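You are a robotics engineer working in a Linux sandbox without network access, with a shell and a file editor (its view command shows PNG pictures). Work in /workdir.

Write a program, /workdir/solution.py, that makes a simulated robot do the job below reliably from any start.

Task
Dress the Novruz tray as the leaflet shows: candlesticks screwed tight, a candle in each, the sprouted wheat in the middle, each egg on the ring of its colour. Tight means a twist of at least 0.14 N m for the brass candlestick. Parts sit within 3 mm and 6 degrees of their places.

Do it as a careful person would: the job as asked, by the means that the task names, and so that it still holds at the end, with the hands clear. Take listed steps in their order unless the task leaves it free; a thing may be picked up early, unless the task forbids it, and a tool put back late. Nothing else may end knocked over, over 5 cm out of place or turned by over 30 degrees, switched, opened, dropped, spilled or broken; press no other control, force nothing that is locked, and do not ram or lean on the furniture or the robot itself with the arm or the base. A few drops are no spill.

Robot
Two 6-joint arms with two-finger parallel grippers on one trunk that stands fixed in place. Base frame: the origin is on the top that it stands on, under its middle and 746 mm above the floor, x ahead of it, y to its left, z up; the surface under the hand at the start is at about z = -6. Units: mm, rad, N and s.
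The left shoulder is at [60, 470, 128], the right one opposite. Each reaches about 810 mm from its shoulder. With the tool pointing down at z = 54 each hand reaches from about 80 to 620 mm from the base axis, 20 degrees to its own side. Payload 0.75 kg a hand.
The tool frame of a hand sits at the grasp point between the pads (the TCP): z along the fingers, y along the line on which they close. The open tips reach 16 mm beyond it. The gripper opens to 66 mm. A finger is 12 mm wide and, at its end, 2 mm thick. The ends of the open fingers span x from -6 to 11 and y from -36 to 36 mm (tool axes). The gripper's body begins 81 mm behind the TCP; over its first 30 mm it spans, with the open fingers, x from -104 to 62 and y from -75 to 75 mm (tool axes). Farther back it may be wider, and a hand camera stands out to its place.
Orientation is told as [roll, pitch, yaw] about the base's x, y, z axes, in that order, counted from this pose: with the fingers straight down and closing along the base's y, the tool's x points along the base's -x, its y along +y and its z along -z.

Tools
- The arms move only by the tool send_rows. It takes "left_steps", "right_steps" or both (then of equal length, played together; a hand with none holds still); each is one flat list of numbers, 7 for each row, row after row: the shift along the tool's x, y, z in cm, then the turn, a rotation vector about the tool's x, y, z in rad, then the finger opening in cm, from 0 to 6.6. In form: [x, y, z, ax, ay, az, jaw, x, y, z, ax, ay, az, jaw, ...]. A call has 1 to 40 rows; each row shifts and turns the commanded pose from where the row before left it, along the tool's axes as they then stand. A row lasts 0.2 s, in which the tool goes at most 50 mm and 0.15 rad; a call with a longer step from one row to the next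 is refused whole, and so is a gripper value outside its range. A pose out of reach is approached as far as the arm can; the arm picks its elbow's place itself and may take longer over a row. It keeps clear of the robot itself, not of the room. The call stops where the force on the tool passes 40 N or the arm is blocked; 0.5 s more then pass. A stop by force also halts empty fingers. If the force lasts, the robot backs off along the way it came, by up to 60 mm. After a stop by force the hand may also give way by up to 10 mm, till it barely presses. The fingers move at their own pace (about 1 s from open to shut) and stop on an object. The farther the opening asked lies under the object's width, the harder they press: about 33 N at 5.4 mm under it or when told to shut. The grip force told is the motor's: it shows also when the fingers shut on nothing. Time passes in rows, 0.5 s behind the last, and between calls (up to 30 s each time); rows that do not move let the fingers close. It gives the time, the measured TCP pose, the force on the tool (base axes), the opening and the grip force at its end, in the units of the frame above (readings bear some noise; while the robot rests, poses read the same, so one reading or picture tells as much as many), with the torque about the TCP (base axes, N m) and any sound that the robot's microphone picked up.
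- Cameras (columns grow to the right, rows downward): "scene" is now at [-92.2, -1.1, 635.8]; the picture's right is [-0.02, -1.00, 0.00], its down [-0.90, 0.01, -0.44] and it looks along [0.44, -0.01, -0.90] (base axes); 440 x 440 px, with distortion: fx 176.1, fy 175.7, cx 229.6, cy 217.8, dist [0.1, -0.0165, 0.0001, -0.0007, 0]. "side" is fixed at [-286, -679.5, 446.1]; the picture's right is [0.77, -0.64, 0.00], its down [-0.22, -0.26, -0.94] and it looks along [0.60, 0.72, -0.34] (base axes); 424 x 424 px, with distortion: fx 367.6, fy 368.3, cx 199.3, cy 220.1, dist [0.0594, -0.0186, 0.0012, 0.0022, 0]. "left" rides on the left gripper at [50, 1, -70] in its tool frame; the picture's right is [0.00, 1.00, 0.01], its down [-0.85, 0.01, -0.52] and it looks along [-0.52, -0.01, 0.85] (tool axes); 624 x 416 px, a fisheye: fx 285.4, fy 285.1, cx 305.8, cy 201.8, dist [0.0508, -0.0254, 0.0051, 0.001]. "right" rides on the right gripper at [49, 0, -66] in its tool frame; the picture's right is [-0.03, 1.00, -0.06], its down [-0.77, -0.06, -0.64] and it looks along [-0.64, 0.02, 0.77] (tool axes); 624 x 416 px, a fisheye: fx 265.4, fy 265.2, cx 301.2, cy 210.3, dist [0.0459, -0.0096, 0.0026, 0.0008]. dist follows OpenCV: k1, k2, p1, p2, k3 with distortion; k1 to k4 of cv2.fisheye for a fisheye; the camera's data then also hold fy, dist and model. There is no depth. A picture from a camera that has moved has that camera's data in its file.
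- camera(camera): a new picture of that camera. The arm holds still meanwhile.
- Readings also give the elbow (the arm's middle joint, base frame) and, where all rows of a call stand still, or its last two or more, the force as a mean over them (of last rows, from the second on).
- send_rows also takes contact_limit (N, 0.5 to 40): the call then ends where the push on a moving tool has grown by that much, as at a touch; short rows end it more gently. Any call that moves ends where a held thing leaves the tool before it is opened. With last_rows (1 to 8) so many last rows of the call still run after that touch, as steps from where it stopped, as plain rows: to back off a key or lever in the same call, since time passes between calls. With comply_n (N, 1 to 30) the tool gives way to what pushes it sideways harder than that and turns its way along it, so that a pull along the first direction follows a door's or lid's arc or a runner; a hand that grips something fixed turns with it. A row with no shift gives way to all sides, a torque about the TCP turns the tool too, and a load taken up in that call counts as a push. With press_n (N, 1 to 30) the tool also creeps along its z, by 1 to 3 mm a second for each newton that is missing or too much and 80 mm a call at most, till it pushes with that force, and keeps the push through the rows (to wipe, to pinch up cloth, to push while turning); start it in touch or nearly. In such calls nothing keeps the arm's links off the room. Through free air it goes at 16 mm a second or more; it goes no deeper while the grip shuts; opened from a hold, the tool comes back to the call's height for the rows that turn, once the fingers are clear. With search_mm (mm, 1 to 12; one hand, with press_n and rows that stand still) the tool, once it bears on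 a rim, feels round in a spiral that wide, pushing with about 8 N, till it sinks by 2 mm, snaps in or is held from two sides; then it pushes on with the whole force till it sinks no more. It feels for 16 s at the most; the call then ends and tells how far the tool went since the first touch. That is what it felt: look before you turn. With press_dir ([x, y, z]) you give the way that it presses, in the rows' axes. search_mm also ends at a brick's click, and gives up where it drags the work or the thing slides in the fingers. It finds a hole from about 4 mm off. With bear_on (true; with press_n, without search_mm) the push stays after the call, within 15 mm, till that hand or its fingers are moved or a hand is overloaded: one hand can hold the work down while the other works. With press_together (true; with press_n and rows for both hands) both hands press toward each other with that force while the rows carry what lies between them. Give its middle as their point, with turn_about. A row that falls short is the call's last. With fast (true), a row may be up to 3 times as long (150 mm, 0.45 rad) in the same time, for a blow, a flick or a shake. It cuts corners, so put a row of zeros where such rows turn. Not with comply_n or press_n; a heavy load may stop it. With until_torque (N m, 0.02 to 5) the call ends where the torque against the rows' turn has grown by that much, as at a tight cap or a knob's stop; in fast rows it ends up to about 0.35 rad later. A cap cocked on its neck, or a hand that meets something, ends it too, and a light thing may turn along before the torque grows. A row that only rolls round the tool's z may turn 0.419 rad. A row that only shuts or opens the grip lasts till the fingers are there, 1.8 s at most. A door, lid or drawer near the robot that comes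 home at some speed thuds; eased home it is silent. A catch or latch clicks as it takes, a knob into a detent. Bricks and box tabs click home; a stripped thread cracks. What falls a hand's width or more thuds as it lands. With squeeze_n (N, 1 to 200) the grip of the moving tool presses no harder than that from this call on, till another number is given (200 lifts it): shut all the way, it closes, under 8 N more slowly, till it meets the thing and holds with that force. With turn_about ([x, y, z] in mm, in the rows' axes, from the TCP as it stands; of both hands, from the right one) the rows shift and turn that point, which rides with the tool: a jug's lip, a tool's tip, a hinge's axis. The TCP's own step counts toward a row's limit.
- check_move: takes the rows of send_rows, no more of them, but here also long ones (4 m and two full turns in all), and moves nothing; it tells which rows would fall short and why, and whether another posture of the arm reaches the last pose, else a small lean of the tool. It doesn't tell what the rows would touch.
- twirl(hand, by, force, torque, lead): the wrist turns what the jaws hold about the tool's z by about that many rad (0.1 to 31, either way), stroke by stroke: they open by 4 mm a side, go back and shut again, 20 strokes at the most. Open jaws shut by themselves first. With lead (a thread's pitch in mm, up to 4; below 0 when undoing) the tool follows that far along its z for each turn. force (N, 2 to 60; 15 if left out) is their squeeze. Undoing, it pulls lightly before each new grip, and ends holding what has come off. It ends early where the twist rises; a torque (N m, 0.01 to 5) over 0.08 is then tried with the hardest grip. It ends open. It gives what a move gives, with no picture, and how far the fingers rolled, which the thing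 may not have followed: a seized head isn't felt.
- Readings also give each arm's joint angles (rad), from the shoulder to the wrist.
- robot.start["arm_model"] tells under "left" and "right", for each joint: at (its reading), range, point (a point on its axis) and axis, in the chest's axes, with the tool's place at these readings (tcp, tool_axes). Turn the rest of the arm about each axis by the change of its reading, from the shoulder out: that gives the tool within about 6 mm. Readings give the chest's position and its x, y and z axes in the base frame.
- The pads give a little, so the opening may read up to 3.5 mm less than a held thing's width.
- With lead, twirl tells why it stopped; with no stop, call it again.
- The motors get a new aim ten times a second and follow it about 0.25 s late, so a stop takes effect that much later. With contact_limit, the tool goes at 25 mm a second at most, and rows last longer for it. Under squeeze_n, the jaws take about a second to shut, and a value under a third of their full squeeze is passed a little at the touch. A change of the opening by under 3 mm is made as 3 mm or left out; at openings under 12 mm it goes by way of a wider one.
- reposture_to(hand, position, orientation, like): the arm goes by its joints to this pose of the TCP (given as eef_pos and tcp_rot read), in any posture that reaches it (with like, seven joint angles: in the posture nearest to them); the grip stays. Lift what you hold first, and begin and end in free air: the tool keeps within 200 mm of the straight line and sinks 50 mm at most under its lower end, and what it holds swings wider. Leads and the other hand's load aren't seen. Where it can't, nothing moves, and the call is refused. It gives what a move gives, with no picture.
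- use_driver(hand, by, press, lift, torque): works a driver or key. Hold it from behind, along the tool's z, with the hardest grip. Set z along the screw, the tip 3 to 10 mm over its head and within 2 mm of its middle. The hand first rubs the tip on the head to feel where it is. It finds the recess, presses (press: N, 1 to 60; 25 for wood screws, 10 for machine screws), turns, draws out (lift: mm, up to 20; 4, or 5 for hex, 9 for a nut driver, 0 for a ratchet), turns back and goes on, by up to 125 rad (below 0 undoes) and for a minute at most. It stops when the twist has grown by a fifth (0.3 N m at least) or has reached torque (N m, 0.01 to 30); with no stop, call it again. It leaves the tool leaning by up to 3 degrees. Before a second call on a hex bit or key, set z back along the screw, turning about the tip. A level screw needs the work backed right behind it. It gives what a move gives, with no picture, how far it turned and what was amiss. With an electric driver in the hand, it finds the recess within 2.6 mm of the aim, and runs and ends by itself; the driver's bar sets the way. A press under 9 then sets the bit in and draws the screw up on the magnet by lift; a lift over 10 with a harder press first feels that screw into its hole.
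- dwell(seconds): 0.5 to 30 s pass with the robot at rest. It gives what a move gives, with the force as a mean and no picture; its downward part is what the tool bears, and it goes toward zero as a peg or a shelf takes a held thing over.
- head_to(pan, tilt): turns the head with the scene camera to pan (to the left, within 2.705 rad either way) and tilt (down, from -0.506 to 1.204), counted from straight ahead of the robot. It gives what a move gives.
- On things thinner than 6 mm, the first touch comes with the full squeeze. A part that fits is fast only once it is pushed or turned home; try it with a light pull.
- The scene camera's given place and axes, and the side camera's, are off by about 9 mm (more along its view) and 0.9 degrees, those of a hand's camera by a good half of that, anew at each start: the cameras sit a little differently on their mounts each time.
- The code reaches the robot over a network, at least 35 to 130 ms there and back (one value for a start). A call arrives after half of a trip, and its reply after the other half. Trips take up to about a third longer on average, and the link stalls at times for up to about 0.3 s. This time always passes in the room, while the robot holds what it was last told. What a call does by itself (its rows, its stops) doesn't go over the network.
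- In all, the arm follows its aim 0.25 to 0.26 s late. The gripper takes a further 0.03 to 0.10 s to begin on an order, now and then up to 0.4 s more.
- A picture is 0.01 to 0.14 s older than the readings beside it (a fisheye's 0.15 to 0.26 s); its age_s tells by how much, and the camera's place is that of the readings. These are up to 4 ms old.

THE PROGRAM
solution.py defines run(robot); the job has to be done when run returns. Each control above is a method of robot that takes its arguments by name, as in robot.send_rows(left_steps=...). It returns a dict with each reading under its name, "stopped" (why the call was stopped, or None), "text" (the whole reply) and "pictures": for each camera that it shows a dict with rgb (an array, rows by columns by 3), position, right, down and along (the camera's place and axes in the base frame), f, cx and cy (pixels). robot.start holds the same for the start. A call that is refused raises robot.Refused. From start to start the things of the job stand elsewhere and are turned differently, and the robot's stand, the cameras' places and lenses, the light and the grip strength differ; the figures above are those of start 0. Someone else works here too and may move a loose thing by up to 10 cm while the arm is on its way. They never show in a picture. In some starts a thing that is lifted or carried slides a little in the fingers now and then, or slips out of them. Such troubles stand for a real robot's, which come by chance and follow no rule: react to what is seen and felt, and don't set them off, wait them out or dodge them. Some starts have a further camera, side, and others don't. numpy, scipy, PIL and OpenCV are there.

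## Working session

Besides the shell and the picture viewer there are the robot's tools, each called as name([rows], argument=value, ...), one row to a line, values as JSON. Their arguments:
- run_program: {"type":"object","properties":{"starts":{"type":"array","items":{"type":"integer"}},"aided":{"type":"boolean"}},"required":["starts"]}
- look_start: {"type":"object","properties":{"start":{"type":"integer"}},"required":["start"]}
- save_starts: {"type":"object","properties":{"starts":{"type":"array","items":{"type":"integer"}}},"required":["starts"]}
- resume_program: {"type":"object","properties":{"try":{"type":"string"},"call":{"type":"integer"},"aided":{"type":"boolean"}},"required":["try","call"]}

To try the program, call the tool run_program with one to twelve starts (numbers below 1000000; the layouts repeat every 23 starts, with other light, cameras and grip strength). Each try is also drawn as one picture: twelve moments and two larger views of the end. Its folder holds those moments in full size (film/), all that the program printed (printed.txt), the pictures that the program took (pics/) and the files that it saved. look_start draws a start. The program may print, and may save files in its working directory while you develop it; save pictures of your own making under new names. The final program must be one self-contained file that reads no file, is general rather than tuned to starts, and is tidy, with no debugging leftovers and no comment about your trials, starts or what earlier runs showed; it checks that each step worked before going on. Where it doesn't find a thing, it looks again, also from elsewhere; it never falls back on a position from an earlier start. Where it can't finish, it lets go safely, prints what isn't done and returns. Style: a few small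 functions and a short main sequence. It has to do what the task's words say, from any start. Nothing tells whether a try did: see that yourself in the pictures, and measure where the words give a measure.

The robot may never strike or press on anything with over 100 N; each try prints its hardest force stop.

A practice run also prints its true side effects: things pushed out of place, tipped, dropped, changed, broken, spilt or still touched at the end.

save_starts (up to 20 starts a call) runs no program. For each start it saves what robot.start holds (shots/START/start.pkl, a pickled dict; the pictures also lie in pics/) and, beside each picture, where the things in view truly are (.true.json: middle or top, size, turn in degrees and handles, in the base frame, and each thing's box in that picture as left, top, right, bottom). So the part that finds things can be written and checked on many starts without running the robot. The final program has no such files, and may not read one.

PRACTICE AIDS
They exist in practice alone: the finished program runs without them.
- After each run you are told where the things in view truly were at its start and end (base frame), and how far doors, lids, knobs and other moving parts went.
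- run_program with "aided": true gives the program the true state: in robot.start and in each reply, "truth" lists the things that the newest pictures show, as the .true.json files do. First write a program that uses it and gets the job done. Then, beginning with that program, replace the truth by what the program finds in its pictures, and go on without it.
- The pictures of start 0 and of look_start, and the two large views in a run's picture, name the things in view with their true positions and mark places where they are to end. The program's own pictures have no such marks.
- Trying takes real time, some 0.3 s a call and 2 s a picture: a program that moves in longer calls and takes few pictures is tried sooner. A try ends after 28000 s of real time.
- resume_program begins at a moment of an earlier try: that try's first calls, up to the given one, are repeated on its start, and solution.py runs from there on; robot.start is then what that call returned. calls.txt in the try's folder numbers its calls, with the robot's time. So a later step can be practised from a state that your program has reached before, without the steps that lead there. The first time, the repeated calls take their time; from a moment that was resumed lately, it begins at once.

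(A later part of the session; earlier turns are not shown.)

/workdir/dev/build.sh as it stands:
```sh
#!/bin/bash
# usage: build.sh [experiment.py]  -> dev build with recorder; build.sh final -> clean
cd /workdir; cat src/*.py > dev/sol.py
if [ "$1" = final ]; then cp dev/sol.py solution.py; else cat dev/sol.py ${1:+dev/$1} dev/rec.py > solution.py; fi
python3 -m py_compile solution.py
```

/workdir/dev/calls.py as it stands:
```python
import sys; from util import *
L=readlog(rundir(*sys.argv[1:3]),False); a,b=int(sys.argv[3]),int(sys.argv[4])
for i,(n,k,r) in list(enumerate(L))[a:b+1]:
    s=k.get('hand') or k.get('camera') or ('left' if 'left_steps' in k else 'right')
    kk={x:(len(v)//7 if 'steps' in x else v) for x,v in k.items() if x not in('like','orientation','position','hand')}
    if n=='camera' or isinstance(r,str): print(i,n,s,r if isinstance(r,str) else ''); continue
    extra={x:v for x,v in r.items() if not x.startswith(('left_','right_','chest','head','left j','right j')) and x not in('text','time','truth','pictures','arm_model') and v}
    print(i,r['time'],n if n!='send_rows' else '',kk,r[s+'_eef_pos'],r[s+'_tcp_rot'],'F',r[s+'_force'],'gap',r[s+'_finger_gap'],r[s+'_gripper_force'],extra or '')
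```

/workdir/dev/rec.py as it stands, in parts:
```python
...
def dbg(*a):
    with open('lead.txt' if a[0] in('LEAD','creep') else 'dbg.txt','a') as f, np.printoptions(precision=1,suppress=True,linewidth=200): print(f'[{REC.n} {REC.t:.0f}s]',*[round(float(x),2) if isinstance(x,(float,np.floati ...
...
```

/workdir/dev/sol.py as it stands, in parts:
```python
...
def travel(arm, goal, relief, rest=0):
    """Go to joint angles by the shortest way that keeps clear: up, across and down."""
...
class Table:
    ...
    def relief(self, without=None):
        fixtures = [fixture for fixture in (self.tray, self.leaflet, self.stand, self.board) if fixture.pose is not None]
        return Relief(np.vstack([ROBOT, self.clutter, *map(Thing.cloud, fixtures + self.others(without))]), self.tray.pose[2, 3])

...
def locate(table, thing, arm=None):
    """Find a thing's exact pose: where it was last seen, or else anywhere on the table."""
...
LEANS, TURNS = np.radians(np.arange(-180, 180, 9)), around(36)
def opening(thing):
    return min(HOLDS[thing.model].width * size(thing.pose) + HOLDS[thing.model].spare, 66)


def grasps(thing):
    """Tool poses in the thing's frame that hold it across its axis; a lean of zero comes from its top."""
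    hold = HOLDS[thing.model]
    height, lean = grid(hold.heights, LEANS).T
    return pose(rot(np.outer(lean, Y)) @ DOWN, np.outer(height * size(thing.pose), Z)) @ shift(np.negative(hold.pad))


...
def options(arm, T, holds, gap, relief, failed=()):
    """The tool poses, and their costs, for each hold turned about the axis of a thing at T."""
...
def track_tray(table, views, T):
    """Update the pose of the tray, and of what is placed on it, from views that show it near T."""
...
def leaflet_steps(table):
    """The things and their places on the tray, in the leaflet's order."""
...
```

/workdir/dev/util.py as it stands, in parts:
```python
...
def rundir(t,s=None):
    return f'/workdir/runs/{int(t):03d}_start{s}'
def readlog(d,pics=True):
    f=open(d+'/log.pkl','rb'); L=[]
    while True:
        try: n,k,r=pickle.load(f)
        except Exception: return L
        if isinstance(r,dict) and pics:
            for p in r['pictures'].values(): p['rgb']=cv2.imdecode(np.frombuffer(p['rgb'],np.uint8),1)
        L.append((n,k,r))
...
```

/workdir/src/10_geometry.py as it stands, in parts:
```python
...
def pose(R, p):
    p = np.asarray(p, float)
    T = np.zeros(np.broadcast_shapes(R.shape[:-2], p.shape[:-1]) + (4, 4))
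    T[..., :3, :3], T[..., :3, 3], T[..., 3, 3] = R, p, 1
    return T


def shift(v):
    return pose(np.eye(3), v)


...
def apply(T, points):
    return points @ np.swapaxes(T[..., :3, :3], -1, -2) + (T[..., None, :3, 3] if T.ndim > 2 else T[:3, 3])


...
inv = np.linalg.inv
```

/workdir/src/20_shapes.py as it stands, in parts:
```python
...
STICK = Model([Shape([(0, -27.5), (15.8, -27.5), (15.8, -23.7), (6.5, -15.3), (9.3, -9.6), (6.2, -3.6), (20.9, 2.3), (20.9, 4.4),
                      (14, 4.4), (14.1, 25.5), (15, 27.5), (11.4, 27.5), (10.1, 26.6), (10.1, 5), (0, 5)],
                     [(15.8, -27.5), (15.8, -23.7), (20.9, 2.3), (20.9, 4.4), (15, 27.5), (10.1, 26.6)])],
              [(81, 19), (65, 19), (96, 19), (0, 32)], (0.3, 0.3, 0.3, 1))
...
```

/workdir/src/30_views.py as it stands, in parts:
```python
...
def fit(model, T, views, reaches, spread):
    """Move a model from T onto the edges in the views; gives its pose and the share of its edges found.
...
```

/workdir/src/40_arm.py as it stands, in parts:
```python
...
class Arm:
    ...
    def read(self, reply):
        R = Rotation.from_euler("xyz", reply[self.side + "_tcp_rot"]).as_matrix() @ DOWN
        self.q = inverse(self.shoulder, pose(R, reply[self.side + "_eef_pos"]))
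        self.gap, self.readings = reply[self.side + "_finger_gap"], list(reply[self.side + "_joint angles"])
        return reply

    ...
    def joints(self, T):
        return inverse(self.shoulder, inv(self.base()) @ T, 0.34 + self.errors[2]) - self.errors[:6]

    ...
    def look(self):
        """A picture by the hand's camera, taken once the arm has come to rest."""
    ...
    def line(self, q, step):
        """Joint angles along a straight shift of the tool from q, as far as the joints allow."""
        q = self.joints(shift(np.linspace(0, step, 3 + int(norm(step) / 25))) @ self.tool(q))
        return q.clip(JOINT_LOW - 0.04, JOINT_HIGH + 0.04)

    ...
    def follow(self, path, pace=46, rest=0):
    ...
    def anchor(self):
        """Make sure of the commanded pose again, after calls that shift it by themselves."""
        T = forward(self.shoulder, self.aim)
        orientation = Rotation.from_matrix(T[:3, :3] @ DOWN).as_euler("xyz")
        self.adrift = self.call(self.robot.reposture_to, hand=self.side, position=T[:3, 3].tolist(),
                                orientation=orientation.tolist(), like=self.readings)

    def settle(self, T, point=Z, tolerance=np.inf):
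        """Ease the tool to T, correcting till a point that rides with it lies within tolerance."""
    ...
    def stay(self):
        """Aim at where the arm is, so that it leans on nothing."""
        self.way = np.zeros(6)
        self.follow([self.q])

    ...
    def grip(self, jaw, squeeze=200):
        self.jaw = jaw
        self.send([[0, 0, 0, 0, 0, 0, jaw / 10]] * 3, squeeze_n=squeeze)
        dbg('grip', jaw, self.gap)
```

run_program(starts=[15,0], aided=true)

```text
start 15: the program crashed; ended at 566 s after 221 calls; force stops 1, the hardest at 44 N; side effects: kh stick0 is still touched; picture: runs/012_start15/film.png
truly, at the start (base frame, mm): copper novruz tray middle [266.0, 1.0, 8.0], turned -98.0 degrees; green dyed egg middle [72.0, 196.0, 18.0], turned 64.0 degrees; blue dyed egg middle [373.0, 337.0, 18.0], turned -151.0 degrees; yellow dyed egg middle [203.0, 389.0, 18.0], turned 68.0 degrees; red dyed egg middle [384.0, 152.0, 19.0], turned 144.0 degrees; red novruz candle middle [343.0, -244.0, 66.0], turned -91.0 degrees; red novruz candle middle [369.0, -279.0, 66.0], turned -14.0 degrees; pot of sprouted wheat middle [234.0, -366.0, 54.0], turned 120.0 degrees; brass candlestick middle [178.0, -200.0, 18.0], turned 102.0 degrees; brass candlestick middle [401.0, -225.0, 18.0], turned -7.0 degrees; leaflet middle [503.0, 61.0, 131.0], turned -87.0 degrees; candle board middle [295.0, -305.0, 15.0], turned -81.0 degrees; egg stand middle [231.0, 259.0, 8.0], turned -75.0 degrees; blue jeans middle [298.0, 502.0, 33.0], its own corners (two of the hem, then the upper outer ends) [[460.0, 574.0, 22.0], [313.0, 605.0, 24.0], [206.0, 592.0, 1.0], [270.0, 501.0, 5.0]], the middle of its top edge [211.0, 509.0, 0.0],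 24% lying open; yellow t-shirt middle [414.0, -550.0, 34.0], its own corners (two of the hem, then the upper outer ends) [[410.0, -469.0, 0.0], [436.0, -542.0, 0.0], [318.0, -576.0, 0.0], [480.0, -482.0, 1.0]], the middle of its top edge [371.0, -646.0, 0.0], 17% lying open
truly, at the end (base frame, mm): copper novruz tray middle [265.0, -7.0, 8.0], turned -98.0 degrees; green dyed egg middle [72.0, 196.0, 18.0], turned 64.0 degrees; blue dyed egg middle [373.0, 337.0, 18.0], turned -151.0 degrees; yellow dyed egg middle [203.0, 389.0, 18.0], turned 68.0 degrees; red dyed egg middle [384.0, 152.0, 19.0], turned 144.0 degrees; red novruz candle middle [343.0, -244.0, 66.0], turned -91.0 degrees; red novruz candle middle [369.0, -279.0, 66.0], turned -14.0 degrees; pot of sprouted wheat middle [234.0, -366.0, 54.0], turned 120.0 degrees; brass candlestick middle [252.0, -98.0, 39.0], turned -170.0 degrees; brass candlestick middle [278.0, 83.0, 38.0], turned -34.0 degrees; blue jeans middle [298.0, 502.0, 33.0], its own corners (two of the hem, then the upper outer ends) [[460.0, 574.0, 22.0], [313.0, 605.0, 24.0], [206.0, 592.0, 1.0], [270.0, 501.0, 5.0]], the middle of its top edge [211.0, 509.0, 0.0], 24% lying open; candle board middle [295.0, -305.0, 15.0], turned -81.0 degrees; leaflet middle [503.0, 61.0, 131.0], turned -87.0 degrees; egg stand middle [231.0, 259.0, 8.0], turned -75.0 degrees
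Traceback (most recent call last):
  File "solution.py", line 1316, in run
    else: _run(REC)
          ~~~~^^^^^
  File "solution.py", line 1251, in run
    work(table)
    ~~~~^^^^^^^
  File "solution.py", line 1258, in work
    tighten(table, thing)
    ~~~~~~~^^^^^^^^^^^^^^
  File "solution.py", line 1196, in tighten
    arm.settle(shift(height * Z) @ tool, Z, 0.8 + height / 10)
    ~~~~~~~~~~^^^^^^^^^^^^^^^^^^^^^^^^^^^^^^^^^^^^^^^^^^^^^^^^
  File "solution.py", line 636, in settle
    self.follow([goal], pace=7)
    ~~~~~~~~~~~^^^^^^^^^^^^^^^^
  File "solution.py", line 620, in follow
    raise Setback(trouble)
<run_path>.Setback: stopped in row 7 (right hand): the force on the tool passed its limit at 44 N (the readings are from after the stop); the commanded pose is now the measured one

start 0: the program crashed; ended at 510 s after 292 calls; force stops 1, the hardest at 41 N; side effects: kh stick1 is still touched; picture: runs/012_start0/film.png
truly, at the start (base frame, mm): copper novruz tray middle [317.0, -15.0, 4.0], turned -93.0 degrees; green dyed egg middle [375.0, 382.0, 16.0], turned 86.0 degrees; blue dyed egg middle [486.0, 238.0, 16.0], turned -142.0 degrees; yellow dyed egg middle [271.0, 152.0, 16.0], turned -87.0 degrees; red dyed egg middle [228.0, 331.0, 24.0], turned -118.0 degrees; red novruz candle middle [366.0, -251.0, 68.0], turned -176.0 degrees; red novruz candle middle [400.0, -307.0, 68.0], turned 104.0 degrees; pot of sprouted wheat middle [359.0, -399.0, 54.0], turned 2.0 degrees; brass candlestick middle [308.0, -233.0, 23.0], turned -143.0 degrees; brass candlestick middle [278.0, -351.0, 23.0], turned -14.0 degrees; egg stand middle [309.0, 261.0, 4.0], turned -93.0 degrees; candle board middle [337.0, -307.0,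 12.0], turned -85.0 degrees; leaflet middle [588.0, 3.0, 126.0], turned -91.0 degrees; blue jeans middle [380.0, 513.0, 28.0], its own corners (two of the hem, then the upper outer ends) [[546.0, 578.0, 17.0], [400.0, 615.0, 20.0], [293.0, 608.0, -4.0], [352.0, 514.0, 0.0]], the middle of its top edge [293.0, 524.0, -5.0], 24% lying open
truly, at the end (base frame, mm): copper novruz tray middle [323.0, -3.0, 4.0], turned -97.0 degrees; green dyed egg middle [375.0, 382.0, 16.0], turned 86.0 degrees; blue dyed egg middle [486.0, 238.0, 16.0], turned -142.0 degrees; yellow dyed egg middle [277.0, 156.0, 16.0], turned -70.0 degrees; red dyed egg middle [228.0, 331.0, 24.0], turned -118.0 degrees; red novruz candle middle [366.0, -251.0, 68.0], turned -176.0 degrees; red novruz candle middle [400.0, -307.0, 68.0], turned 104.0 degrees; pot of sprouted wheat middle [359.0, -399.0, 54.0], turned 2.0 degrees; brass candlestick middle [335.0, 97.0, 39.0], turned -158.0 degrees; brass candlestick middle [311.0, -102.0, 39.0], turned 177.0 degrees; blue jeans middle [380.0, 513.0, 28.0], its own corners (two of the hem, then the upper outer ends) [[546.0, 578.0, 17.0], [400.0, 615.0, 20.0], [293.0, 608.0, -4.0], [352.0, 514.0, 0.0]], the middle of its top edge [293.0, 524.0, -5.0], 24% lying open; candle board middle [337.0, -307.0, 12.0], turned -85.0 degrees; leaflet middle [588.0, 3.0, 126.0], turned -91.0 degrees; egg stand middle [309.0, 261.0, 4.0], turned -93.0 degrees
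Traceback (most recent call last):
  File "solution.py", line 1316, in run
    else: _run(REC)
          ~~~~^^^^^
  File "solution.py", line 1251, in run
    work(table)
    ~~~~^^^^^^^
  File "solution.py", line 1258, in work
    tighten(table, thing)
    ~~~~~~~^^^^^^^^^^^^^^
  File "solution.py", line 1196, in tighten
    arm.settle(shift(height * Z) @ tool, Z, 0.8 + height / 10)
    ~~~~~~~~~~^^^^^^^^^^^^^^^^^^^^^^^^^^^^^^^^^^^^^^^^^^^^^^^^
  File "solution.py", line 636, in settle
    self.follow([goal], pace=7)
    ~~~~~~~~~~~^^^^^^^^^^^^^^^^
  File "solution.py", line 620, in follow
    raise Setback(trouble)
<run_path>.Setback: stopped in row 9 (right hand): the force on the tool passed its limit at 41 N (the readings are from after the stop); the commanded pose is now the measured one
```

```bash
cd /workdir; awk '/CK/{f=1} f' runs/012_start15/dbg.txt | grep -v "travel [01]\." | cut -c1-250 | sed 's/\] \[.*//' | head -150
```

```text
[64 95s] CK
[68 130s] inspect candlestick [ 398.8 -228.7   16.8] 80.95 0.69 0.69 <err -2.0 -1.4 1.1 tilt 81>
[68 130s] plan candlestick right lean -90.0 pick 1.06 total 3.86 to [ 100.  -160.    15.4] 81.0
[68 130s] travel 2.5
[70 138s] hover [-0.1 -0.2 -0.4] 0.79 0.63 <err -2.0 -1.5 0.6 tilt 81>
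[71 140s] settle [ 0.4  2.4 -0.5
[72 142s] settle [0.6 0.7 1.2
[73 144s] settle [0.2 0.1 0.1
[74 145s] settle [ 0.5  0.1 -0.8
[75 146s] grip 0 25.8
[77 148s] held [ 0.   0.3 -1. ] 0.76 0.68 tilt 80.49 <err -2.4 -2.0 1.7 tilt 80>
[77 148s] carry 0.05 [ 1.5  0.2  2.  -0.   0.7 -0.2]
[80 153s] held [-0.  -0.1  0.1] 0.63 0.66 tilt 81.69 <err -1.7 1.6 1.2 tilt 81>
[81 155s] settle [-0.3  0.4 -0.4
[82 156s] settle [-0.3  0.6  0.7
[83 156s] held [ 0.  -0.1 -0. ] 0.08 0.61 tilt 81.21 <err -1.4 1.1 1.1 tilt 80>
[84 157s] settle [ 0.3 -0.  -0.7
[85 158s] settle [ 1.4 -0.3 -0.3
[86 160s] settle [-0.8 -2.  -0.9
[87 161s] settle [-0.2 -0.  -0.3
[88 162s] settle [0.  1.4 2.5
[88 162s] down [0.3 1.5 1.2]
[89 162s] held [ 0.5  0.1 -0.5] 0.51 0.65 tilt 81.03 <err -1.5 0.6 1.4 tilt 79>
[91 164s] grip 40.68 40.9
[92 166s] CK
[92 166s] travel 5.3
[94 171s] travel 12.19
[96 175s] inspect candlestick [  99.2 -158.7   15.9] 78.65 0.74 0.74 <err -1.8 0.6 0.2 tilt 78>
[96 175s] plan candlestick left lean 54.0 pick 0.05 total 0.25 to 0 0.0
[100 185s] hover [ 0.2 -1.6  1. ] 0.98 0.66 <err -1.6 -1.0 1.2 tilt 78>
[101 187s] settle [ 0.9  3.5 -3.4
[102 188s] settle [-0.1  0.6 -1.6
[103 190s] settle [-0.2 -0.9  1.3
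[104 191s] settle [-0.3 -1.8  1.3
[105 193s] settle [-0.6 -0.3  2. 
[106 194s] grip 0 26.5
[108 196s] held [ 0.5  0.3 -0.6] 2.17 0.68 tilt 76.74 <err -0.8 -0.7 1.8 tilt 79>
[108 196s] carry 0.2 [-1.4  0.5  1.8  1.2  1.   1.1]
[110 201s] held [ 1.  -0.5 -1.3] 0.44 0.64 tilt 0.33 <err 0.6 -0.1 2.7 tilt 3>
[110 201s] tray [0.6 0.  1.3] 0.91
[111 203s] settle [-1.1  0.2 -2.6
[112 204s] settle [-0.7 -0.6 -0.2
[113 204s] held [-0.   0.   0.1] 0.07 0.63 tilt 0.35 <err -0.8 -0.6 2.5 tilt 3>
[113 204s] tray [-0.2 -0.1  1.1] 0.92
[114 206s] settle [0.5 0.6 0.6
[115 207s] settle [0.8 0.4 0.4
[116 208s] settle [ 0.6  1.1 -0.7
[117 209s] settle [-1.  -0.  -0.6
[118 211s] settle [-1.3 -2.2 -0.1
[119 212s] settle [ 0.  -0.5 -0.8
[120 228s] press [ 1.1  1.  -5.3] {'stopped': 'stopped in row 5 (left hand): it sank and bears again, or is held from two sides; the commanded pose is now the measured one', 'the left tool went since the first touch': [-1.2, 1.0, -4.1]}
[120 228s] down [ 2.  -0.3  3.6]
[121 228s] held [ 0.1 -0.3 -1.8] 1.53 0.71 tilt 0.48 <err 0.9 0.8 1.9 tilt 0>
[123 230s] grip 40.68 40.9
[124 232s] CK
[129 239s] inspect candlestick [279.2  90.3  37.8] 0.23 0.75 0.75 <err 0.0 1.3 1.1 tilt 0>
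[129 239s] tray [-0.7  0.3  0.5] 0.88
[129 239s] RESULT candlestick [-1.  -0.3  4.8] 0.23 <err 0.6 1.1 1.1 tilt 0>
[131 246s] settle [ 0.3 -0.1 -0.6
[132 247s] settle [ 0.5 -0.6  0.6
[133 248s] settle [-0.2  0.2  0.4
[134 314s] twirl [  1.8  -0.1 -17.1] -0.03 3.06 65.9 {'fingers rolled': 3.229, 'strokes': 5}
[135 390s] twirl [  1.4  -1.7 -20.3] 3.06 3.05 32.3 {'stopped': 'the arm has no room for the strokes', 'fingers rolled': 0.035, 'strokes': 3}
[137 393s] grip 40.68 40.9
[143 404s] inspect candlestick [280.   89.9  37.7] 0.11 0.63 0.63 <err 1.3 0.6 2.0 tilt 0>
[143 404s] tray [ 0.2 -0.8  0.8] 0.84
[143 404s] RESULT candlestick [-1.4  0.3  4.3] 0.11 <err 1.2 1.4 2.0 tilt 0>
[143 404s] CK
[149 420s] inspect candlestick [ 176.2 -201.3   16.1] 81.33 0.67 0.67 <err -0.2 0.7 0.4 tilt 81>
[149 420s] plan candlestick right lean 54.0 pick 1.31 total 1.5 to 0 0.0
[149 420s] travel 8.01
[151 425s] hover [-0.1  0.4  0.7] 1.28 0.66 <err -0.3 1.1 1.1 tilt 81>
[152 426s] settle [0.6 0.9 0.5
[153 428s] settle [ 0.5  0.6 -0.9
[154 429s] settle [0.6 0.3 0.4
[155 431s] grip 0 25.8
[157 432s] held [ 0.7 -0.5 -0.7] 2.45 0.66 tilt 77.42 <err 0.3 0.5 1.8 tilt 80>
[157 432s] carry 0.18 [ 1.5  0.6  1.6 -1.   1.2 -1. ]
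[157 432s] travel 8.41
[159 437s] held [ 3.7  0.4 -3.6] 1.28 0.63 tilt 1.23 <err 0.6 0.1 7.1 tilt 3>
[159 437s] tray [ 0.4  0.1 -0.1] 0.87
[160 439s] settle [-2.7  1.4 -2.2
[161 440s] settle [-2.2  1.8 -0.8
[162 442s] settle [-0.3 -0.4 -0.6
[164 442s] held [ 0.2  0.8 -0.4] 1.32 0.6 tilt 1.53 <err -0.4 -1.1 7.8 tilt 4>
[164 442s] tray [ 1.5 -1.4  0.1] 0.88
[165 443s] settle [ 0.1 -0.1 -0.7
[166 444s] settle [-0.1 -0.3  2.3
[167 446s] settle [-0.  -0.1  2.2
[168 447s] settle [ 0.  -0.   2.4
[169 448s] settle [0.1 0.  2.4
[170 449s] settle [ 0.1 -0.   2.4
[171 450s] settle [0.1 0.1 2.4
[172 467s] press [-1.2 -1.9 -3.3] {'the right tool went since the first touch': [-1.3, -2.0, -3.1]}
[172 467s] down [-1.2 -2.2  8.8]
[173 467s] held [ 1.4 -0.4 -1.8] 2.89 0.53 tilt 3.05 <err -1.5 -0.7 7.3 tilt 0>
[175 470s] grip 40.68 40.9
[176 472s] CK
[181 479s] inspect candlestick [255.4 -95.7  36.7] 2.25 0.53 0.53 <err 1.1 -2.1 0.0 tilt 0>
[181 479s] tray [ 0.7 -0.8 -0.9] 0.66
[181 479s] RESULT candlestick [2.2 1.1 5. ] 2.25 <err 1.1 -1.4 0.0 tilt 0>
[181 479s] plan candlestick right lean 0.0 pick 0.0 total 0.0 to 0 0.0
[183 484s] hover [-2.5  1.2  1.5] 1.54 0.71 <err -1.4 -0.1 1.6 tilt 0>
[184 486s] settle [0.8 0.3 0.3
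[185 488s] settle [0.6 0.2 0.6
[186 489s] settle [-0.2 -0.7 -0.2
[187 491s] grip 0 26.5
[189 492s] held [-0.7 -0.4  0.4] 1.23 0.65 tilt 0.43 <err -4.2 -0.8 1.9 tilt 1>
[189 492s] carry 0.0 [ 1.1  0.5  1.4 -0.   1.2  0. ]
[191 494s] held [ 0.  -0.1  0.2] 1.06 0.65 tilt 1.29 <err -3.9 -1.4 1.0 tilt 1>
[191 494s] tray [-3.4 -2.  -0.7] 0.84
[192 496s] settle [-0.8  1.1 -1.3
[193 497s] settle [-0.1 -0.7 -0.8
[194 497s] held [-0.  -0.1 -0. ] 0.3 0.71 tilt 0.15 <err -0.3 0.5 1.4 tilt 1>
[194 497s] tray [0.2 0.  0.6] 0.82
[195 499s] settle [-0.2 -0.6 -1.5
[196 500s] settle [ 0.5 -1.5 -0.3
[197 501s] settle [-1.   2.   0.6
[198 503s] settle [ 0.5 -0.6  0.8
[199 521s] press [ 0.1  0.6 -7.7] {'the right tool went since the first touch': [-0.3, 0.3, -1.7]}
[199 521s] down [2.  0.1 2.9]
[200 521s] held [ 0.1  0.1 -1.6] 0.61 0.61 tilt 1.34 <err -0.3 1.3 1.3 tilt 0>
[202 523s] grip 40.68 41.6
[203 525s] CK
[207 534s] inspect candlestick [249.4 -95.7  38. ] 0.19 0.78 0.78 <err -1.1 0.9 1.3 tilt 0>
[207 534s] tray [-0.7 -0.2  0.2] 0.82
[207 534s] RESULT candlestick [ 0.1 -0.1  5.2] 0.19 <err 0.6 1.0 1.3 tilt 0>
[209 542s] settle [-16.6  13.8  -8.8
[210 544s] settle [-13.7   9.9  -7.9
[211 546s] settle [-12.5   7.3  -5.6
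[212 548s] settle [-12.3   6.3  -5. 
[213 550s] settle [-11.8   5.1  -4.5
[214 552s] settle [-12.3   4.8  -4.3
[215 554s] settle [-11.7   6.5   6. 
[216 556s] settle [-11.7   6.5   5.9
[217 558s] settle [-11.9   6.5   5.9
[218 560s] settle [-12.    6.5   5.9
[219 562s] settle [-11.9   6.6   5.9
[220 564s] settle [-12.2   6.6   5.7
```

View /workdir/runs/012_start15/film.png

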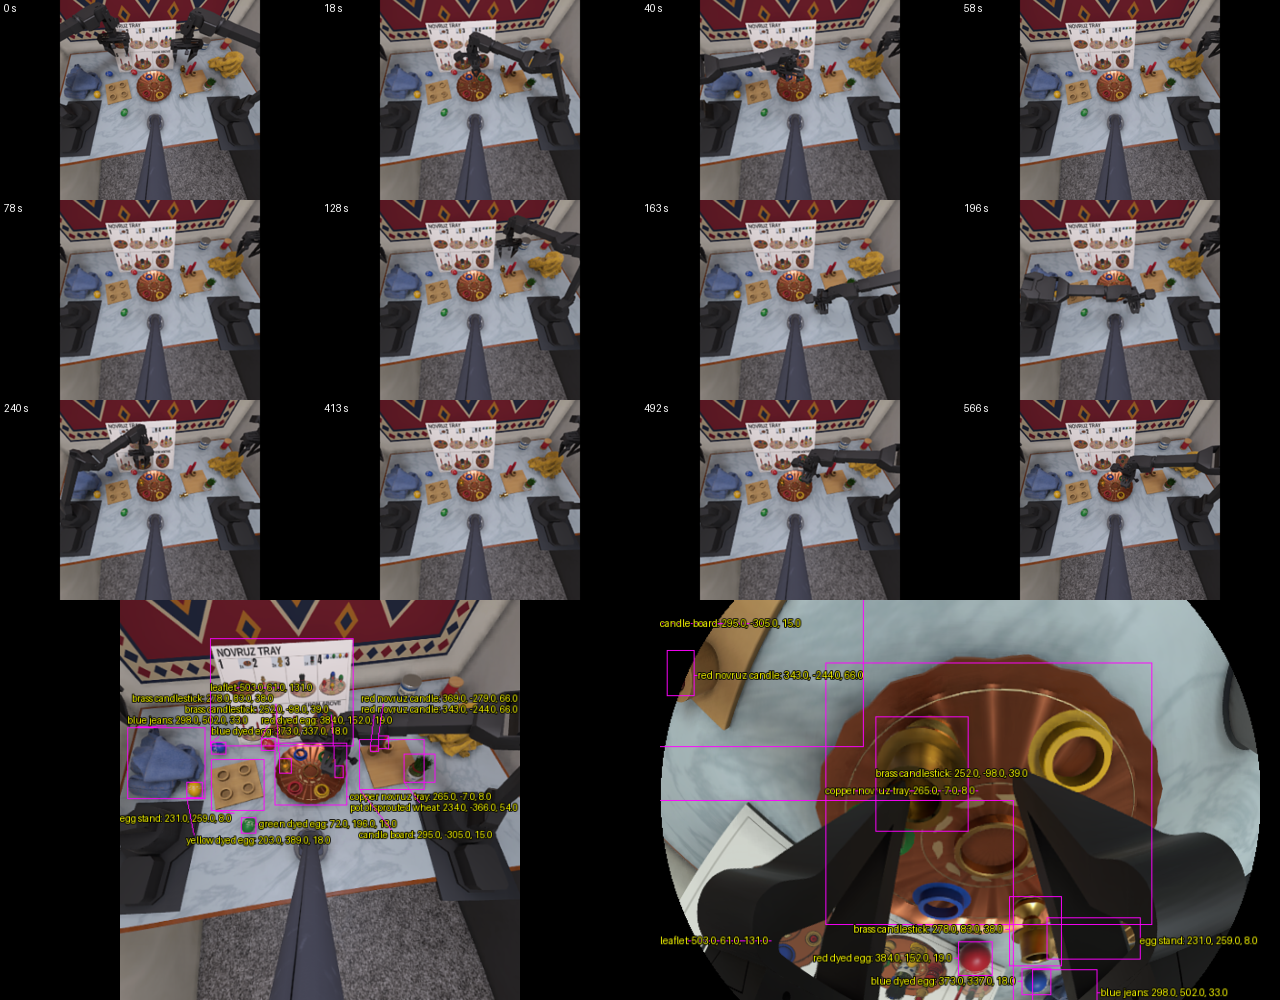

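```bash
cd /workdir/dev && python3 - <<'E'
from util import *
L=readlog(rundir(12,15),False)
for i in (133,134,135,199): print(i,L[i][0],{k:v for k,v in L[i][1].items() if 'steps' not in k},'\n',L[i][2]['text'][:1500],'\n')
E
python3 calls.py 12 15 197 211 | cut -c1-220; awk '/CK/{f=1} f' ../runs/012_start0/dbg.txt | grep -v "travel [01]\.\|settle\|held\|tray\|grip\|CK" | cut -c1-250 | head -70
```

```text
133 send_rows {} 
 time: 248.5
left_eef_pos: [281.1, 92.4, 60.3]
left_tcp_rot: [0.044, 0.014, -1.052]
left_force: [1.0, -0.7, 3.4]
left_wrist_torque: [0.06, 0.11, -0.1]
left_finger_gap: 40.9
left_gripper_force: 0.0
left_joint angles: [1.061, 0.382, 0.0, 1.614, -0.049, 1.161, 0.028]
left_elbow: [141.9, 324.1, 383.9]
right_eef_pos: [305.3, -480.9, 239.4]
right_tcp_rot: [-0.064, -0.026, 0.033]
right_force: [2.1, -1.1, 1.1]
right_wrist_torque: [0.05, 0.11, -0.03]
right_finger_gap: 40.9
right_gripper_force: 0.1
right_joint angles: [0.007, -0.394, 0.0, 1.93, -0.063, 1.58, -0.028]
right_elbow: [0.1, -470.1, 428.0]
left joints allow a turn about the tool's z of: [2.967, -2.967]
chest position: [0.0, 0.2, 128.0]
chest axes: [[1.0, 0.0, 0.0], [0.0, 1.0, 0.0], [0.0, 0.0, 1.0]]
head pan, tilt: [-0.03, 1.154] 

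134 twirl {'hand': 'left', 'by': 25, 'force': 20, 'torque': 0.22, 'lead': 1} 
 time: 313.7
left_eef_pos: [282.9, 92.2, 43.5]
left_tcp_rot: [-0.065, -0.029, 2.129]
left_force: [0.5, 0.3, 2.9]
left_mean force: [0.24, 0.69, 2.25]
left_wrist_torque: [-0.07, 0.02, -0.01]
left_finger_gap: 65.9
left_gripper_force: 0.0
left_joint angles: [1.066, 0.421, 0.0, 1.616, -0.07, 1.138, -3.058]
left_elbow: [145.2, 314.9, 376.9]
right_eef_pos: [305.2, -480.9, 239.4]
right_tcp_rot: [-0.064, -0.026, 0.033]
right_force: [1.8, 0.0, 2.0]
right_mean force: [2.12, -0.17, 1.72]
right_wrist_torque: [0.08, 0.15, 0.0]
right_finger_gap: 40.9
right_gripper_force: 0.0
right_joint angles: [0.007, -0.394, 0.0, 1.93, -0.063, 1.578, -0.028]
right_elbow: [0.1, -470.1, 428.0]
chest position: [0.0, 0.2, 128.0]
chest axes: [[1.0, 0.0, 0.0], [0.0, 1.0, 0.0], [0.0, 0.0, 1.0]]
head pan, tilt: [-0.03, 1.154]
fingers rolled: 3.229
strokes: 5 

135 twirl {'hand': 'left', 'by': 25, 'force': 20, 'torque': 0.22, 'lead': 1} 
 time: 389.9
left_eef_pos: [284.4, 90.3, 23.5]
left_tcp_rot: [-0.091, -0.044, 2.11]
left_force: [0.6, 0.1, 3.4]
left_mean force: [0.86, -0.61, 3.16]
left_wrist_torque: [0.08, -0.07, -0.01]
left_finger_gap: 32.3
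left_gripper_force: 17.6
left_joint angles: [1.077, 0.468, 0.0, 1.614, -0.099, 1.107, -3.053]
left_elbow: [148.8, 304.1, 368.9]
right_eef_pos: [305.2, -480.9, 239.4]
right_tcp_rot: [-0.064, -0.026, 0.033]
right_force: [1.4, -0.3, 1.7]
right_mean force: [1.93, -0.28, 1.7]
right_wrist_torque: [0.07, 0.11, 0.03]
right_finger_gap: 40.9
right_gripper_force: 0.0
right_joint angles: [0.007, -0.394, 0.0, 1.93, -0.063, 1.578, -0.028]
right_elbow: [0.1, -470.1, 428.0]
chest position: [0.0, 0.2, 128.0]
chest axes: [[1.0, 0.0, 0.0], [0.0, 1.0, 0.0], [0.0, 0.0, 1.0]]
head pan, tilt: [-0.03, 1.154]
fingers rolled: 0.035
strokes: 3
stopped: the arm has no room for the strokes 

199 send_rows {'press_n': 8, 'press_dir': [-0.0012858311373610202, -0.011106866328084674, 0.9999374901255859], 'search_mm': 4} 
 time: 520.8
left_eef_pos: [297.4, 483.6, 237.8]
left_tcp_rot: [0.044, 0.016, -0.012]
left_force: [5.8, -0.6, 3.0]
left_mean force: [5.85, -0.91, 3.24]
left_wrist_torque: [0.02, 0.09, -0.03]
left_finger_gap: 40.9
left_gripper_force: 0.1
left_joint angles: [-0.019, -0.391, 0.0, 1.93, -0.045, 1.616, -0.033]
left_elbow: [0.9, 469.1, 427.9]
right_eef_pos: [250.4, -88.2, 61.2]
right_tcp_rot: [-0.058, -0.042, 1.108]
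right_force: [-2.0, -14.3, 9.9]
right_mean force: [2.03, -2.7, 9.63]
right_wrist_torque: [0.22, -0.2, -0.26]
right_finger_gap: 26.0
right_gripper_force: 32.7
right_joint angles: [1.134, 0.318, 0.0, 1.716, -0.066, 1.07, 0.058]
right_elbow: [123.1, -334.1, 394.1]
right joints allow a turn about the tool's z of: [2.967, -2.967]
the right tool went since the first touch: [-0.3, 0.3, -1.7]
chest position: [0.0, 0.2, 128.0]
chest axes: [[1.0, 0.0, 0.0001], [0.0, 1.0, 0.0], [-0.0001, 0.0, 1.0]]
head pan, tilt: [-0.03, 1.154] 

197 501.4  {'right_steps': 4} [249.2, -86.8, 68.3] [-0.033, -0.026, 1.139] F [5.2, 9.8, -2.9] gap 26.2 33.0 
198 502.8  {'right_steps': 4} [250.6, -89.2, 68.6] [-0.037, -0.024, 1.142] F [3.6, 9.6, -2.9] gap 26.2 32.6 
199 520.8  {'right_steps': 5, 'press_n': 8, 'press_dir': [-0.0012858311373610202, -0.011106866328084674, 0.9999374901255859], 'search_mm': 4} [250.4, -88.2, 61.2] [-0.058, -0.042, 1.108] F [-2.0, -14.3, 9.9] gap 26.0 32.
200 camera right 
201 521.8  {'right_steps': 1} [250.5, -88.1, 61.2] [-0.058, -0.038, 1.108] F [-3.7, -19.9, 16.7] gap 26.0 33.5 
202 523.2  {'right_steps': 3, 'squeeze_n': 200} [245.6, -82.9, 60.4] [-0.054, -0.04, 1.12] F [-2.5, -10.4, 12.2] gap 41.6 2.0 
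203 525.2  {'right_steps': 7} [244.9, -81.7, 74.2] [-0.051, -0.016, 1.126] F [4.4, -1.9, -7.5] gap 41.8 2.4 
204 528.1  {'right_steps': 11} [308.7, -98.8, 89.8] [0.653, -0.021, 1.29] F [-9.8, -6.6, -0.6] gap 41.2 0.0 
205 camera right 
206 533.9  {'right_steps': 25} [200.8, -17.6, 110.5] [0.611, -0.169, -2.435] F [3.3, 20.9, -0.9] gap 41.2 0.0 
207 camera right 
208 540.0  {'right_steps': 25} [236.9, -77.5, 78.3] [-0.03, -0.012, 1.142] F [1.1, 0.4, 3.6] gap 41.2 0.1 
209 541.9  {'right_steps': 7} [232.8, -73.3, 72.2] [-0.022, -0.019, 1.154] F [0.9, 11.1, 3.2] gap 40.5 0.0 
210 544.1  {'right_steps': 8} [235.8, -77.1, 73.2] [-0.031, -0.024, 1.145] F [-0.4, 14.5, -3.7] gap 40.3 0.2 
211 546.3  {'right_steps': 8} [237.1, -79.6, 75.7] [-0.044, -0.024, 1.139] F [1.4, 16.7, -3.7] gap 40.3 0.1 
[81 138s] inspect candlestick [ 309.2 -234.6   22.1] 81.53 0.67 0.67 <err -1.1 -0.6 -0.6 tilt 81>
[81 138s] plan candlestick right lean -45.0 pick 1.49 total 1.66 to 0 0.0
[83 146s] hover [-0.  -0.1  0.8] 0.62 0.73 <err -1.1 -0.7 0.2 tilt 81>
[89 154s] carry 0.17 [ 1.3  0.8  1.1 -0.8  0.8  1.3]
[89 154s] travel 2.5
[98 182s] press [-2.4 -0.8 -6.8] {'the right tool went since the first touch': [-2.4, -1.0, -0.6]}
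[98 182s] down [-0.6 -0.4  4.1]
[107 194s] inspect candlestick [318.4  80.9  44.2] 2.55 0.48 0.48 <err -3.8 -4.2 5.4 tilt 0>
[107 194s] RESULT candlestick [ 1.4 -1.   9.6] 2.55 <err -1.6 -2.6 5.4 tilt 0>
[107 194s] plan candlestick left lean 0.0 pick 0.01 total 0.01 to 0 0.0
[111 204s] hover [ 0.9  2.  -3.7] 2.21 0.77 <err -0.7 -0.5 1.7 tilt 0>
[117 212s] carry 0.0 [-1.   0.6  1.3  0.   1.2 -0.1]
[133 248s] press [ 3.2  2.9 -5.5] {'the left tool went since the first touch': [2.8, 1.9, -2.8]}
[133 248s] down [1.9 1.3 5. ]
[142 258s] inspect candlestick [332.9  98.3  38.7] 0.58 0.69 0.69 <err 14.9 6.5 0.0 tilt 0>
[146 265s] inspect candlestick [333.7  98.1  38.3] 1.2 0.64 0.64 <err 15.6 6.3 -0.4 tilt 0>
[152 277s] inspect candlestick [ 282.7 -344.9   22.1] 78.98 0.7 0.7 <err -22.0 9.1 -0.6 tilt 78>
[152 277s] plan candlestick right lean -36.0 pick 0.42 total 0.55 to 0 0.0
[152 277s] travel 7.71
[155 281s] hover [-0.5 -0.7  0.1] 0.89 0.7 <err -22.6 8.4 -0.5 tilt 78>
[163 290s] carry 0.14 [ 0.7  0.6  1.5  0.7  1.2 -1.9]
[163 290s] travel 10.13
[175 322s] press [ 5.5  2.9 -1.3] {'the right tool went since the first touch': [0.8, -2.4, -0.3]}
[175 322s] down [6.4 6.5 8.5]
[186 334s] inspect candlestick [228.2 -39.    2.1] 58.62 0.3 0.3 <err -140.6 56.6 -20.6 tilt 81>
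[192 342s] inspect candlestick [238.3 -49.3  15.1] 29.74 0.42 0.21 <err -130.5 46.4 -7.6 tilt 81>
[198 352s] inspect candlestick [ 385.2 -106.4   14.8] 64.61 0.34 0.22 <err 16.4 -10.7 -7.9 tilt 81>
[204 360s] inspect candlestick [ 399.  -251.5   10.6] 110.45 0.24 0.09 <err 30.2 -155.8 -12.1 tilt 81>
[210 368s] inspect candlestick [ 372.1 -559.6   -2.6] 90.42 0.2 0.2 <err 3.4 -463.9 -25.3 tilt 81>
[246 417s] egg stand 0.86 [307.7 260.    2.1]
[246 417s] candle board 0.65 [ 338.2 -308.1    2.1]
[246 417s] survey candlestick [([371.0, -96.0, 21.0], 0.66), ([231.0, -61.0, 11.0], 0.34), ([368.0, -556.0, 14.0], 0.29)] <err 2.0 -0.6 -1.3 tilt 81>
[252 435s] inspect candlestick [369.9 -95.3  23.7] 80.96 0.71 0.71 <err 1.1 0.3 0.9 tilt 81>
[252 435s] plan candlestick right lean 45.0 pick 0.38 total 0.53 to 0 0.0
[255 439s] hover [ 0.5 -0.9  0.2] 2.78 0.54 <err 1.6 -0.6 1.1 tilt 81>
[263 450s] carry 0.14 [ 1.2  0.8  1.2 -0.6  1.6 -1. ]
[278 485s] press [-1.3 -1.5 -3.5] {'the right tool went since the first touch': [-1.5, -1.3, -3.4]}
[278 485s] down [-0.  -1.2  6.5]
[288 497s] inspect candlestick [ 311.5 -103.2   39.3] 0.52 0.84 0.84 <err -1.1 -1.9 0.5 tilt 0>
[288 497s] RESULT candlestick [0.8 0.1 5.4] 0.52 <err -0.2 -1.1 0.5 tilt 0>
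```

```bash
cd /workdir
cat > dev/exp6.py <<'E'
def work(table):
    arm=table.arms[0]; stick=table.sticks[0]
    arm.follow(arm.line(arm.q,60*Z)); arm.anchor(); arm.trim*=0
    views=locate(table,stick,arm); track_tray(table,views,table.tray.pose)
    stud=leaflet_steps(table)[0][1]
    tools,costs=(p[0] for p in options(arm,table.tray.pose@shift(stud+3*Z),grasps(stick)[LEANS==0],opening(stick),table.relief(stick)))
    tool=tools[np.argmin(costs+abs(arm.joints(tools)[:,5]+2.6))]
    travel(arm,arm.joints(shift(30*Z)@tool),table.relief())
    for h in (20,7): arm.settle(shift(h*Z)@tool,Z,1.5)
    def state(tag):
        v=arm.look(); T=track_tray(table,[v],table.tray.pose); S,s=fit(STICK,table.tray.pose@shift(stud+3*Z),[v],(10,7,5,3,2,2),(0.02,0.02,0.001,3,3,5))
        dbg(tag,apply(inv(T),S[:3,3])-stud,s,apply(inv(arm.tool()),S[:3,3]),[(t['centre'],t['yaw']) for t in REC.truth if 'tray' in t['name'] or 'stick' in t['name'] and t['centre'][1]>0])
    def roll(by,step,**o):
        n=int(np.ceil(abs(by)/step)); q0=arm.q; rep=arm.read(robot.send_rows(left_steps=[0,0,0,0,0,by/n,arm.jaw/10]*n,**o))
        arm.aim=arm.q if rep['stopped'] else arm.aim+[0,0,0,0,0,by]
        dbg('roll',by,str(np.round(arm.q-q0,3)),rep['left_wrist_torque'],rep['left_force'],rep['left_gripper_force'],rep['stopped'])
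        return rep['stopped']
    robot=arm.robot
    for k in range(9):
        state('open'); tool[:3,3]=apply(table.tray.pose,stud+(3+19)*Z)+7*Z; arm.settle(tool,Z,0.8)
        arm.grip(0,8); stopped=roll(5.2,0.3,until_torque=0.1); state('shut')
        if stopped:
            arm.stay()
            for j in range(6): roll(0.01,0.01)
            state('soft'); arm.grip(0,15)
            for j in range(8): roll(0.01,0.01)
            state('hard')
        arm.grip(opening(stick)); roll(arm.joints(tool)[5]-arm.q[5],0.41)
        if stopped and k>0: break
    state('end'); arm.follow(arm.line(arm.q,60*Z))
E
echo /workdir/runs/012_start15/ck124.pkl > dev/resume.txt; dev/build.sh exp6.py; sed -n 122,128p runs/012_start15/calls.txt | cut -c1-150
```

```text
122 228.7 s send_rows
123 230.1 s send_rows
124 232.0 s send_rows
125 234.3 s send_rows
126 235.1 s reposture_to
127 235.2 s camera
128 239.4 s send_rows
```

resume_program(try="012_start15", call=124, aided=true)

```text
start 15: the program crashed; ended at 374 s after 87 calls; force stops 0; side effects: kh stick1 is still touched; picture: runs/013_start15/film.png
truly, at the start (base frame, mm): copper novruz tray middle [266.0, 1.0, 8.0], turned -98.0 degrees; green dyed egg middle [72.0, 196.0, 18.0], turned 64.0 degrees; blue dyed egg middle [373.0, 337.0, 18.0], turned -151.0 degrees; yellow dyed egg middle [203.0, 389.0, 18.0], turned 68.0 degrees; red dyed egg middle [384.0, 152.0, 19.0], turned 144.0 degrees; red novruz candle middle [343.0, -244.0, 66.0], turned -91.0 degrees; red novruz candle middle [369.0, -279.0, 66.0], turned -14.0 degrees; pot of sprouted wheat middle [234.0, -366.0, 54.0], turned 120.0 degrees; brass candlestick middle [178.0, -200.0, 18.0], turned 102.0 degrees; brass candlestick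 middle [401.0, -225.0, 18.0], turned -7.0 degrees; leaflet middle [503.0, 61.0, 131.0], turned -87.0 degrees; candle board middle [295.0, -305.0, 15.0], turned -81.0 degrees; egg stand middle [231.0, 259.0, 8.0], turned -75.0 degrees; blue jeans middle [298.0, 502.0, 33.0], its own corners (two of the hem, then the upper outer ends) [[460.0, 574.0, 22.0], [313.0, 605.0, 24.0], [206.0, 592.0, 1.0], [270.0, 501.0, 5.0]], the middle of its top edge [211.0, 509.0, 0.0], 24% lying open; yellow t-shirt middle [414.0, -550.0, 34.0], its own corners (two of the hem, then the upper outer ends) [[410.0, -469.0, 0.0], [436.0, -542.0, 0.0], [318.0, -576.0, 0.0], [480.0, -482.0, 1.0]], the middle of its top edge [371.0, -646.0, 0.0], 17% lying open
truly, at the end (base frame, mm): copper novruz tray middle [261.0, -5.0, 8.0], turned -93.0 degrees; green dyed egg middle [72.0, 196.0, 18.0], turned 64.0 degrees; blue dyed egg middle [373.0, 337.0, 18.0], turned -151.0 degrees; yellow dyed egg middle [203.0, 389.0, 18.0], turned 68.0 degrees; red dyed egg middle [384.0, 152.0, 19.0], turned 144.0 degrees; red novruz candle middle [343.0, -244.0, 66.0], turned -91.0 degrees; red novruz candle middle [369.0, -279.0, 66.0], turned -14.0 degrees; pot of sprouted wheat middle [234.0, -366.0, 54.0], turned 120.0 degrees; brass candlestick middle [178.0, -200.0, 18.0], turned 102.0 degrees; brass candlestick middle [265.0, 86.0, 35.0], turned 139.0 degrees; egg stand middle [231.0, 259.0, 8.0], turned -75.0 degrees; leaflet middle [503.0, 61.0, 131.0], turned -87.0 degrees; yellow t-shirt middle [414.0, -550.0, 34.0], its own corners (two of the hem, then the upper outer ends) [[410.0, -469.0, 0.0], [436.0, -542.0, 0.0], [318.0, -576.0, 0.0], [480.0, -482.0, 1.0]], the middle of its top edge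 [371.0, -646.0, 0.0], 17% lying open; candle board middle [295.0, -305.0, 15.0], turned -81.0 degrees; blue jeans middle [298.0, 502.0, 33.0], its own corners (two of the hem, then the upper outer ends) [[460.0, 574.0, 22.0], [313.0, 605.0, 24.0], [206.0, 592.0, 1.0], [270.0, 501.0, 5.0]], the middle of its top edge [211.0, 509.0, 0.0], 24% lying open; spool of red ribbon middle [625.0, -604.0, 32.0], turned -92.0 degrees
Traceback (most recent call last):
  File "solution.py", line 1345, in run
    REC.n=n; work(table)
             ~~~~^^^^^^^
  File "solution.py", line 1289, in work
    state('end'); arm.follow(arm.line(arm.q,60*Z))
    ~~~~~^^^^^^^
  File "solution.py", line 1270, in state
    v=arm.look(); T=track_tray(table,[v],table.tray.pose); S,s=fit(STICK,table.tray.pose@shift(stud+3*Z),[v],(10,7,5,3,2,2),(0.02,0.02,0.001,3,3,5))
                    ~~~~~~~~~~^^^^^^^^^^^^^^^^^^^^^^^^^^^
  File "solution.py", line 1087, in track_tray
    raise Setback("the tray is not where it was")
<run_path>.Setback: the tray is not where it was
```

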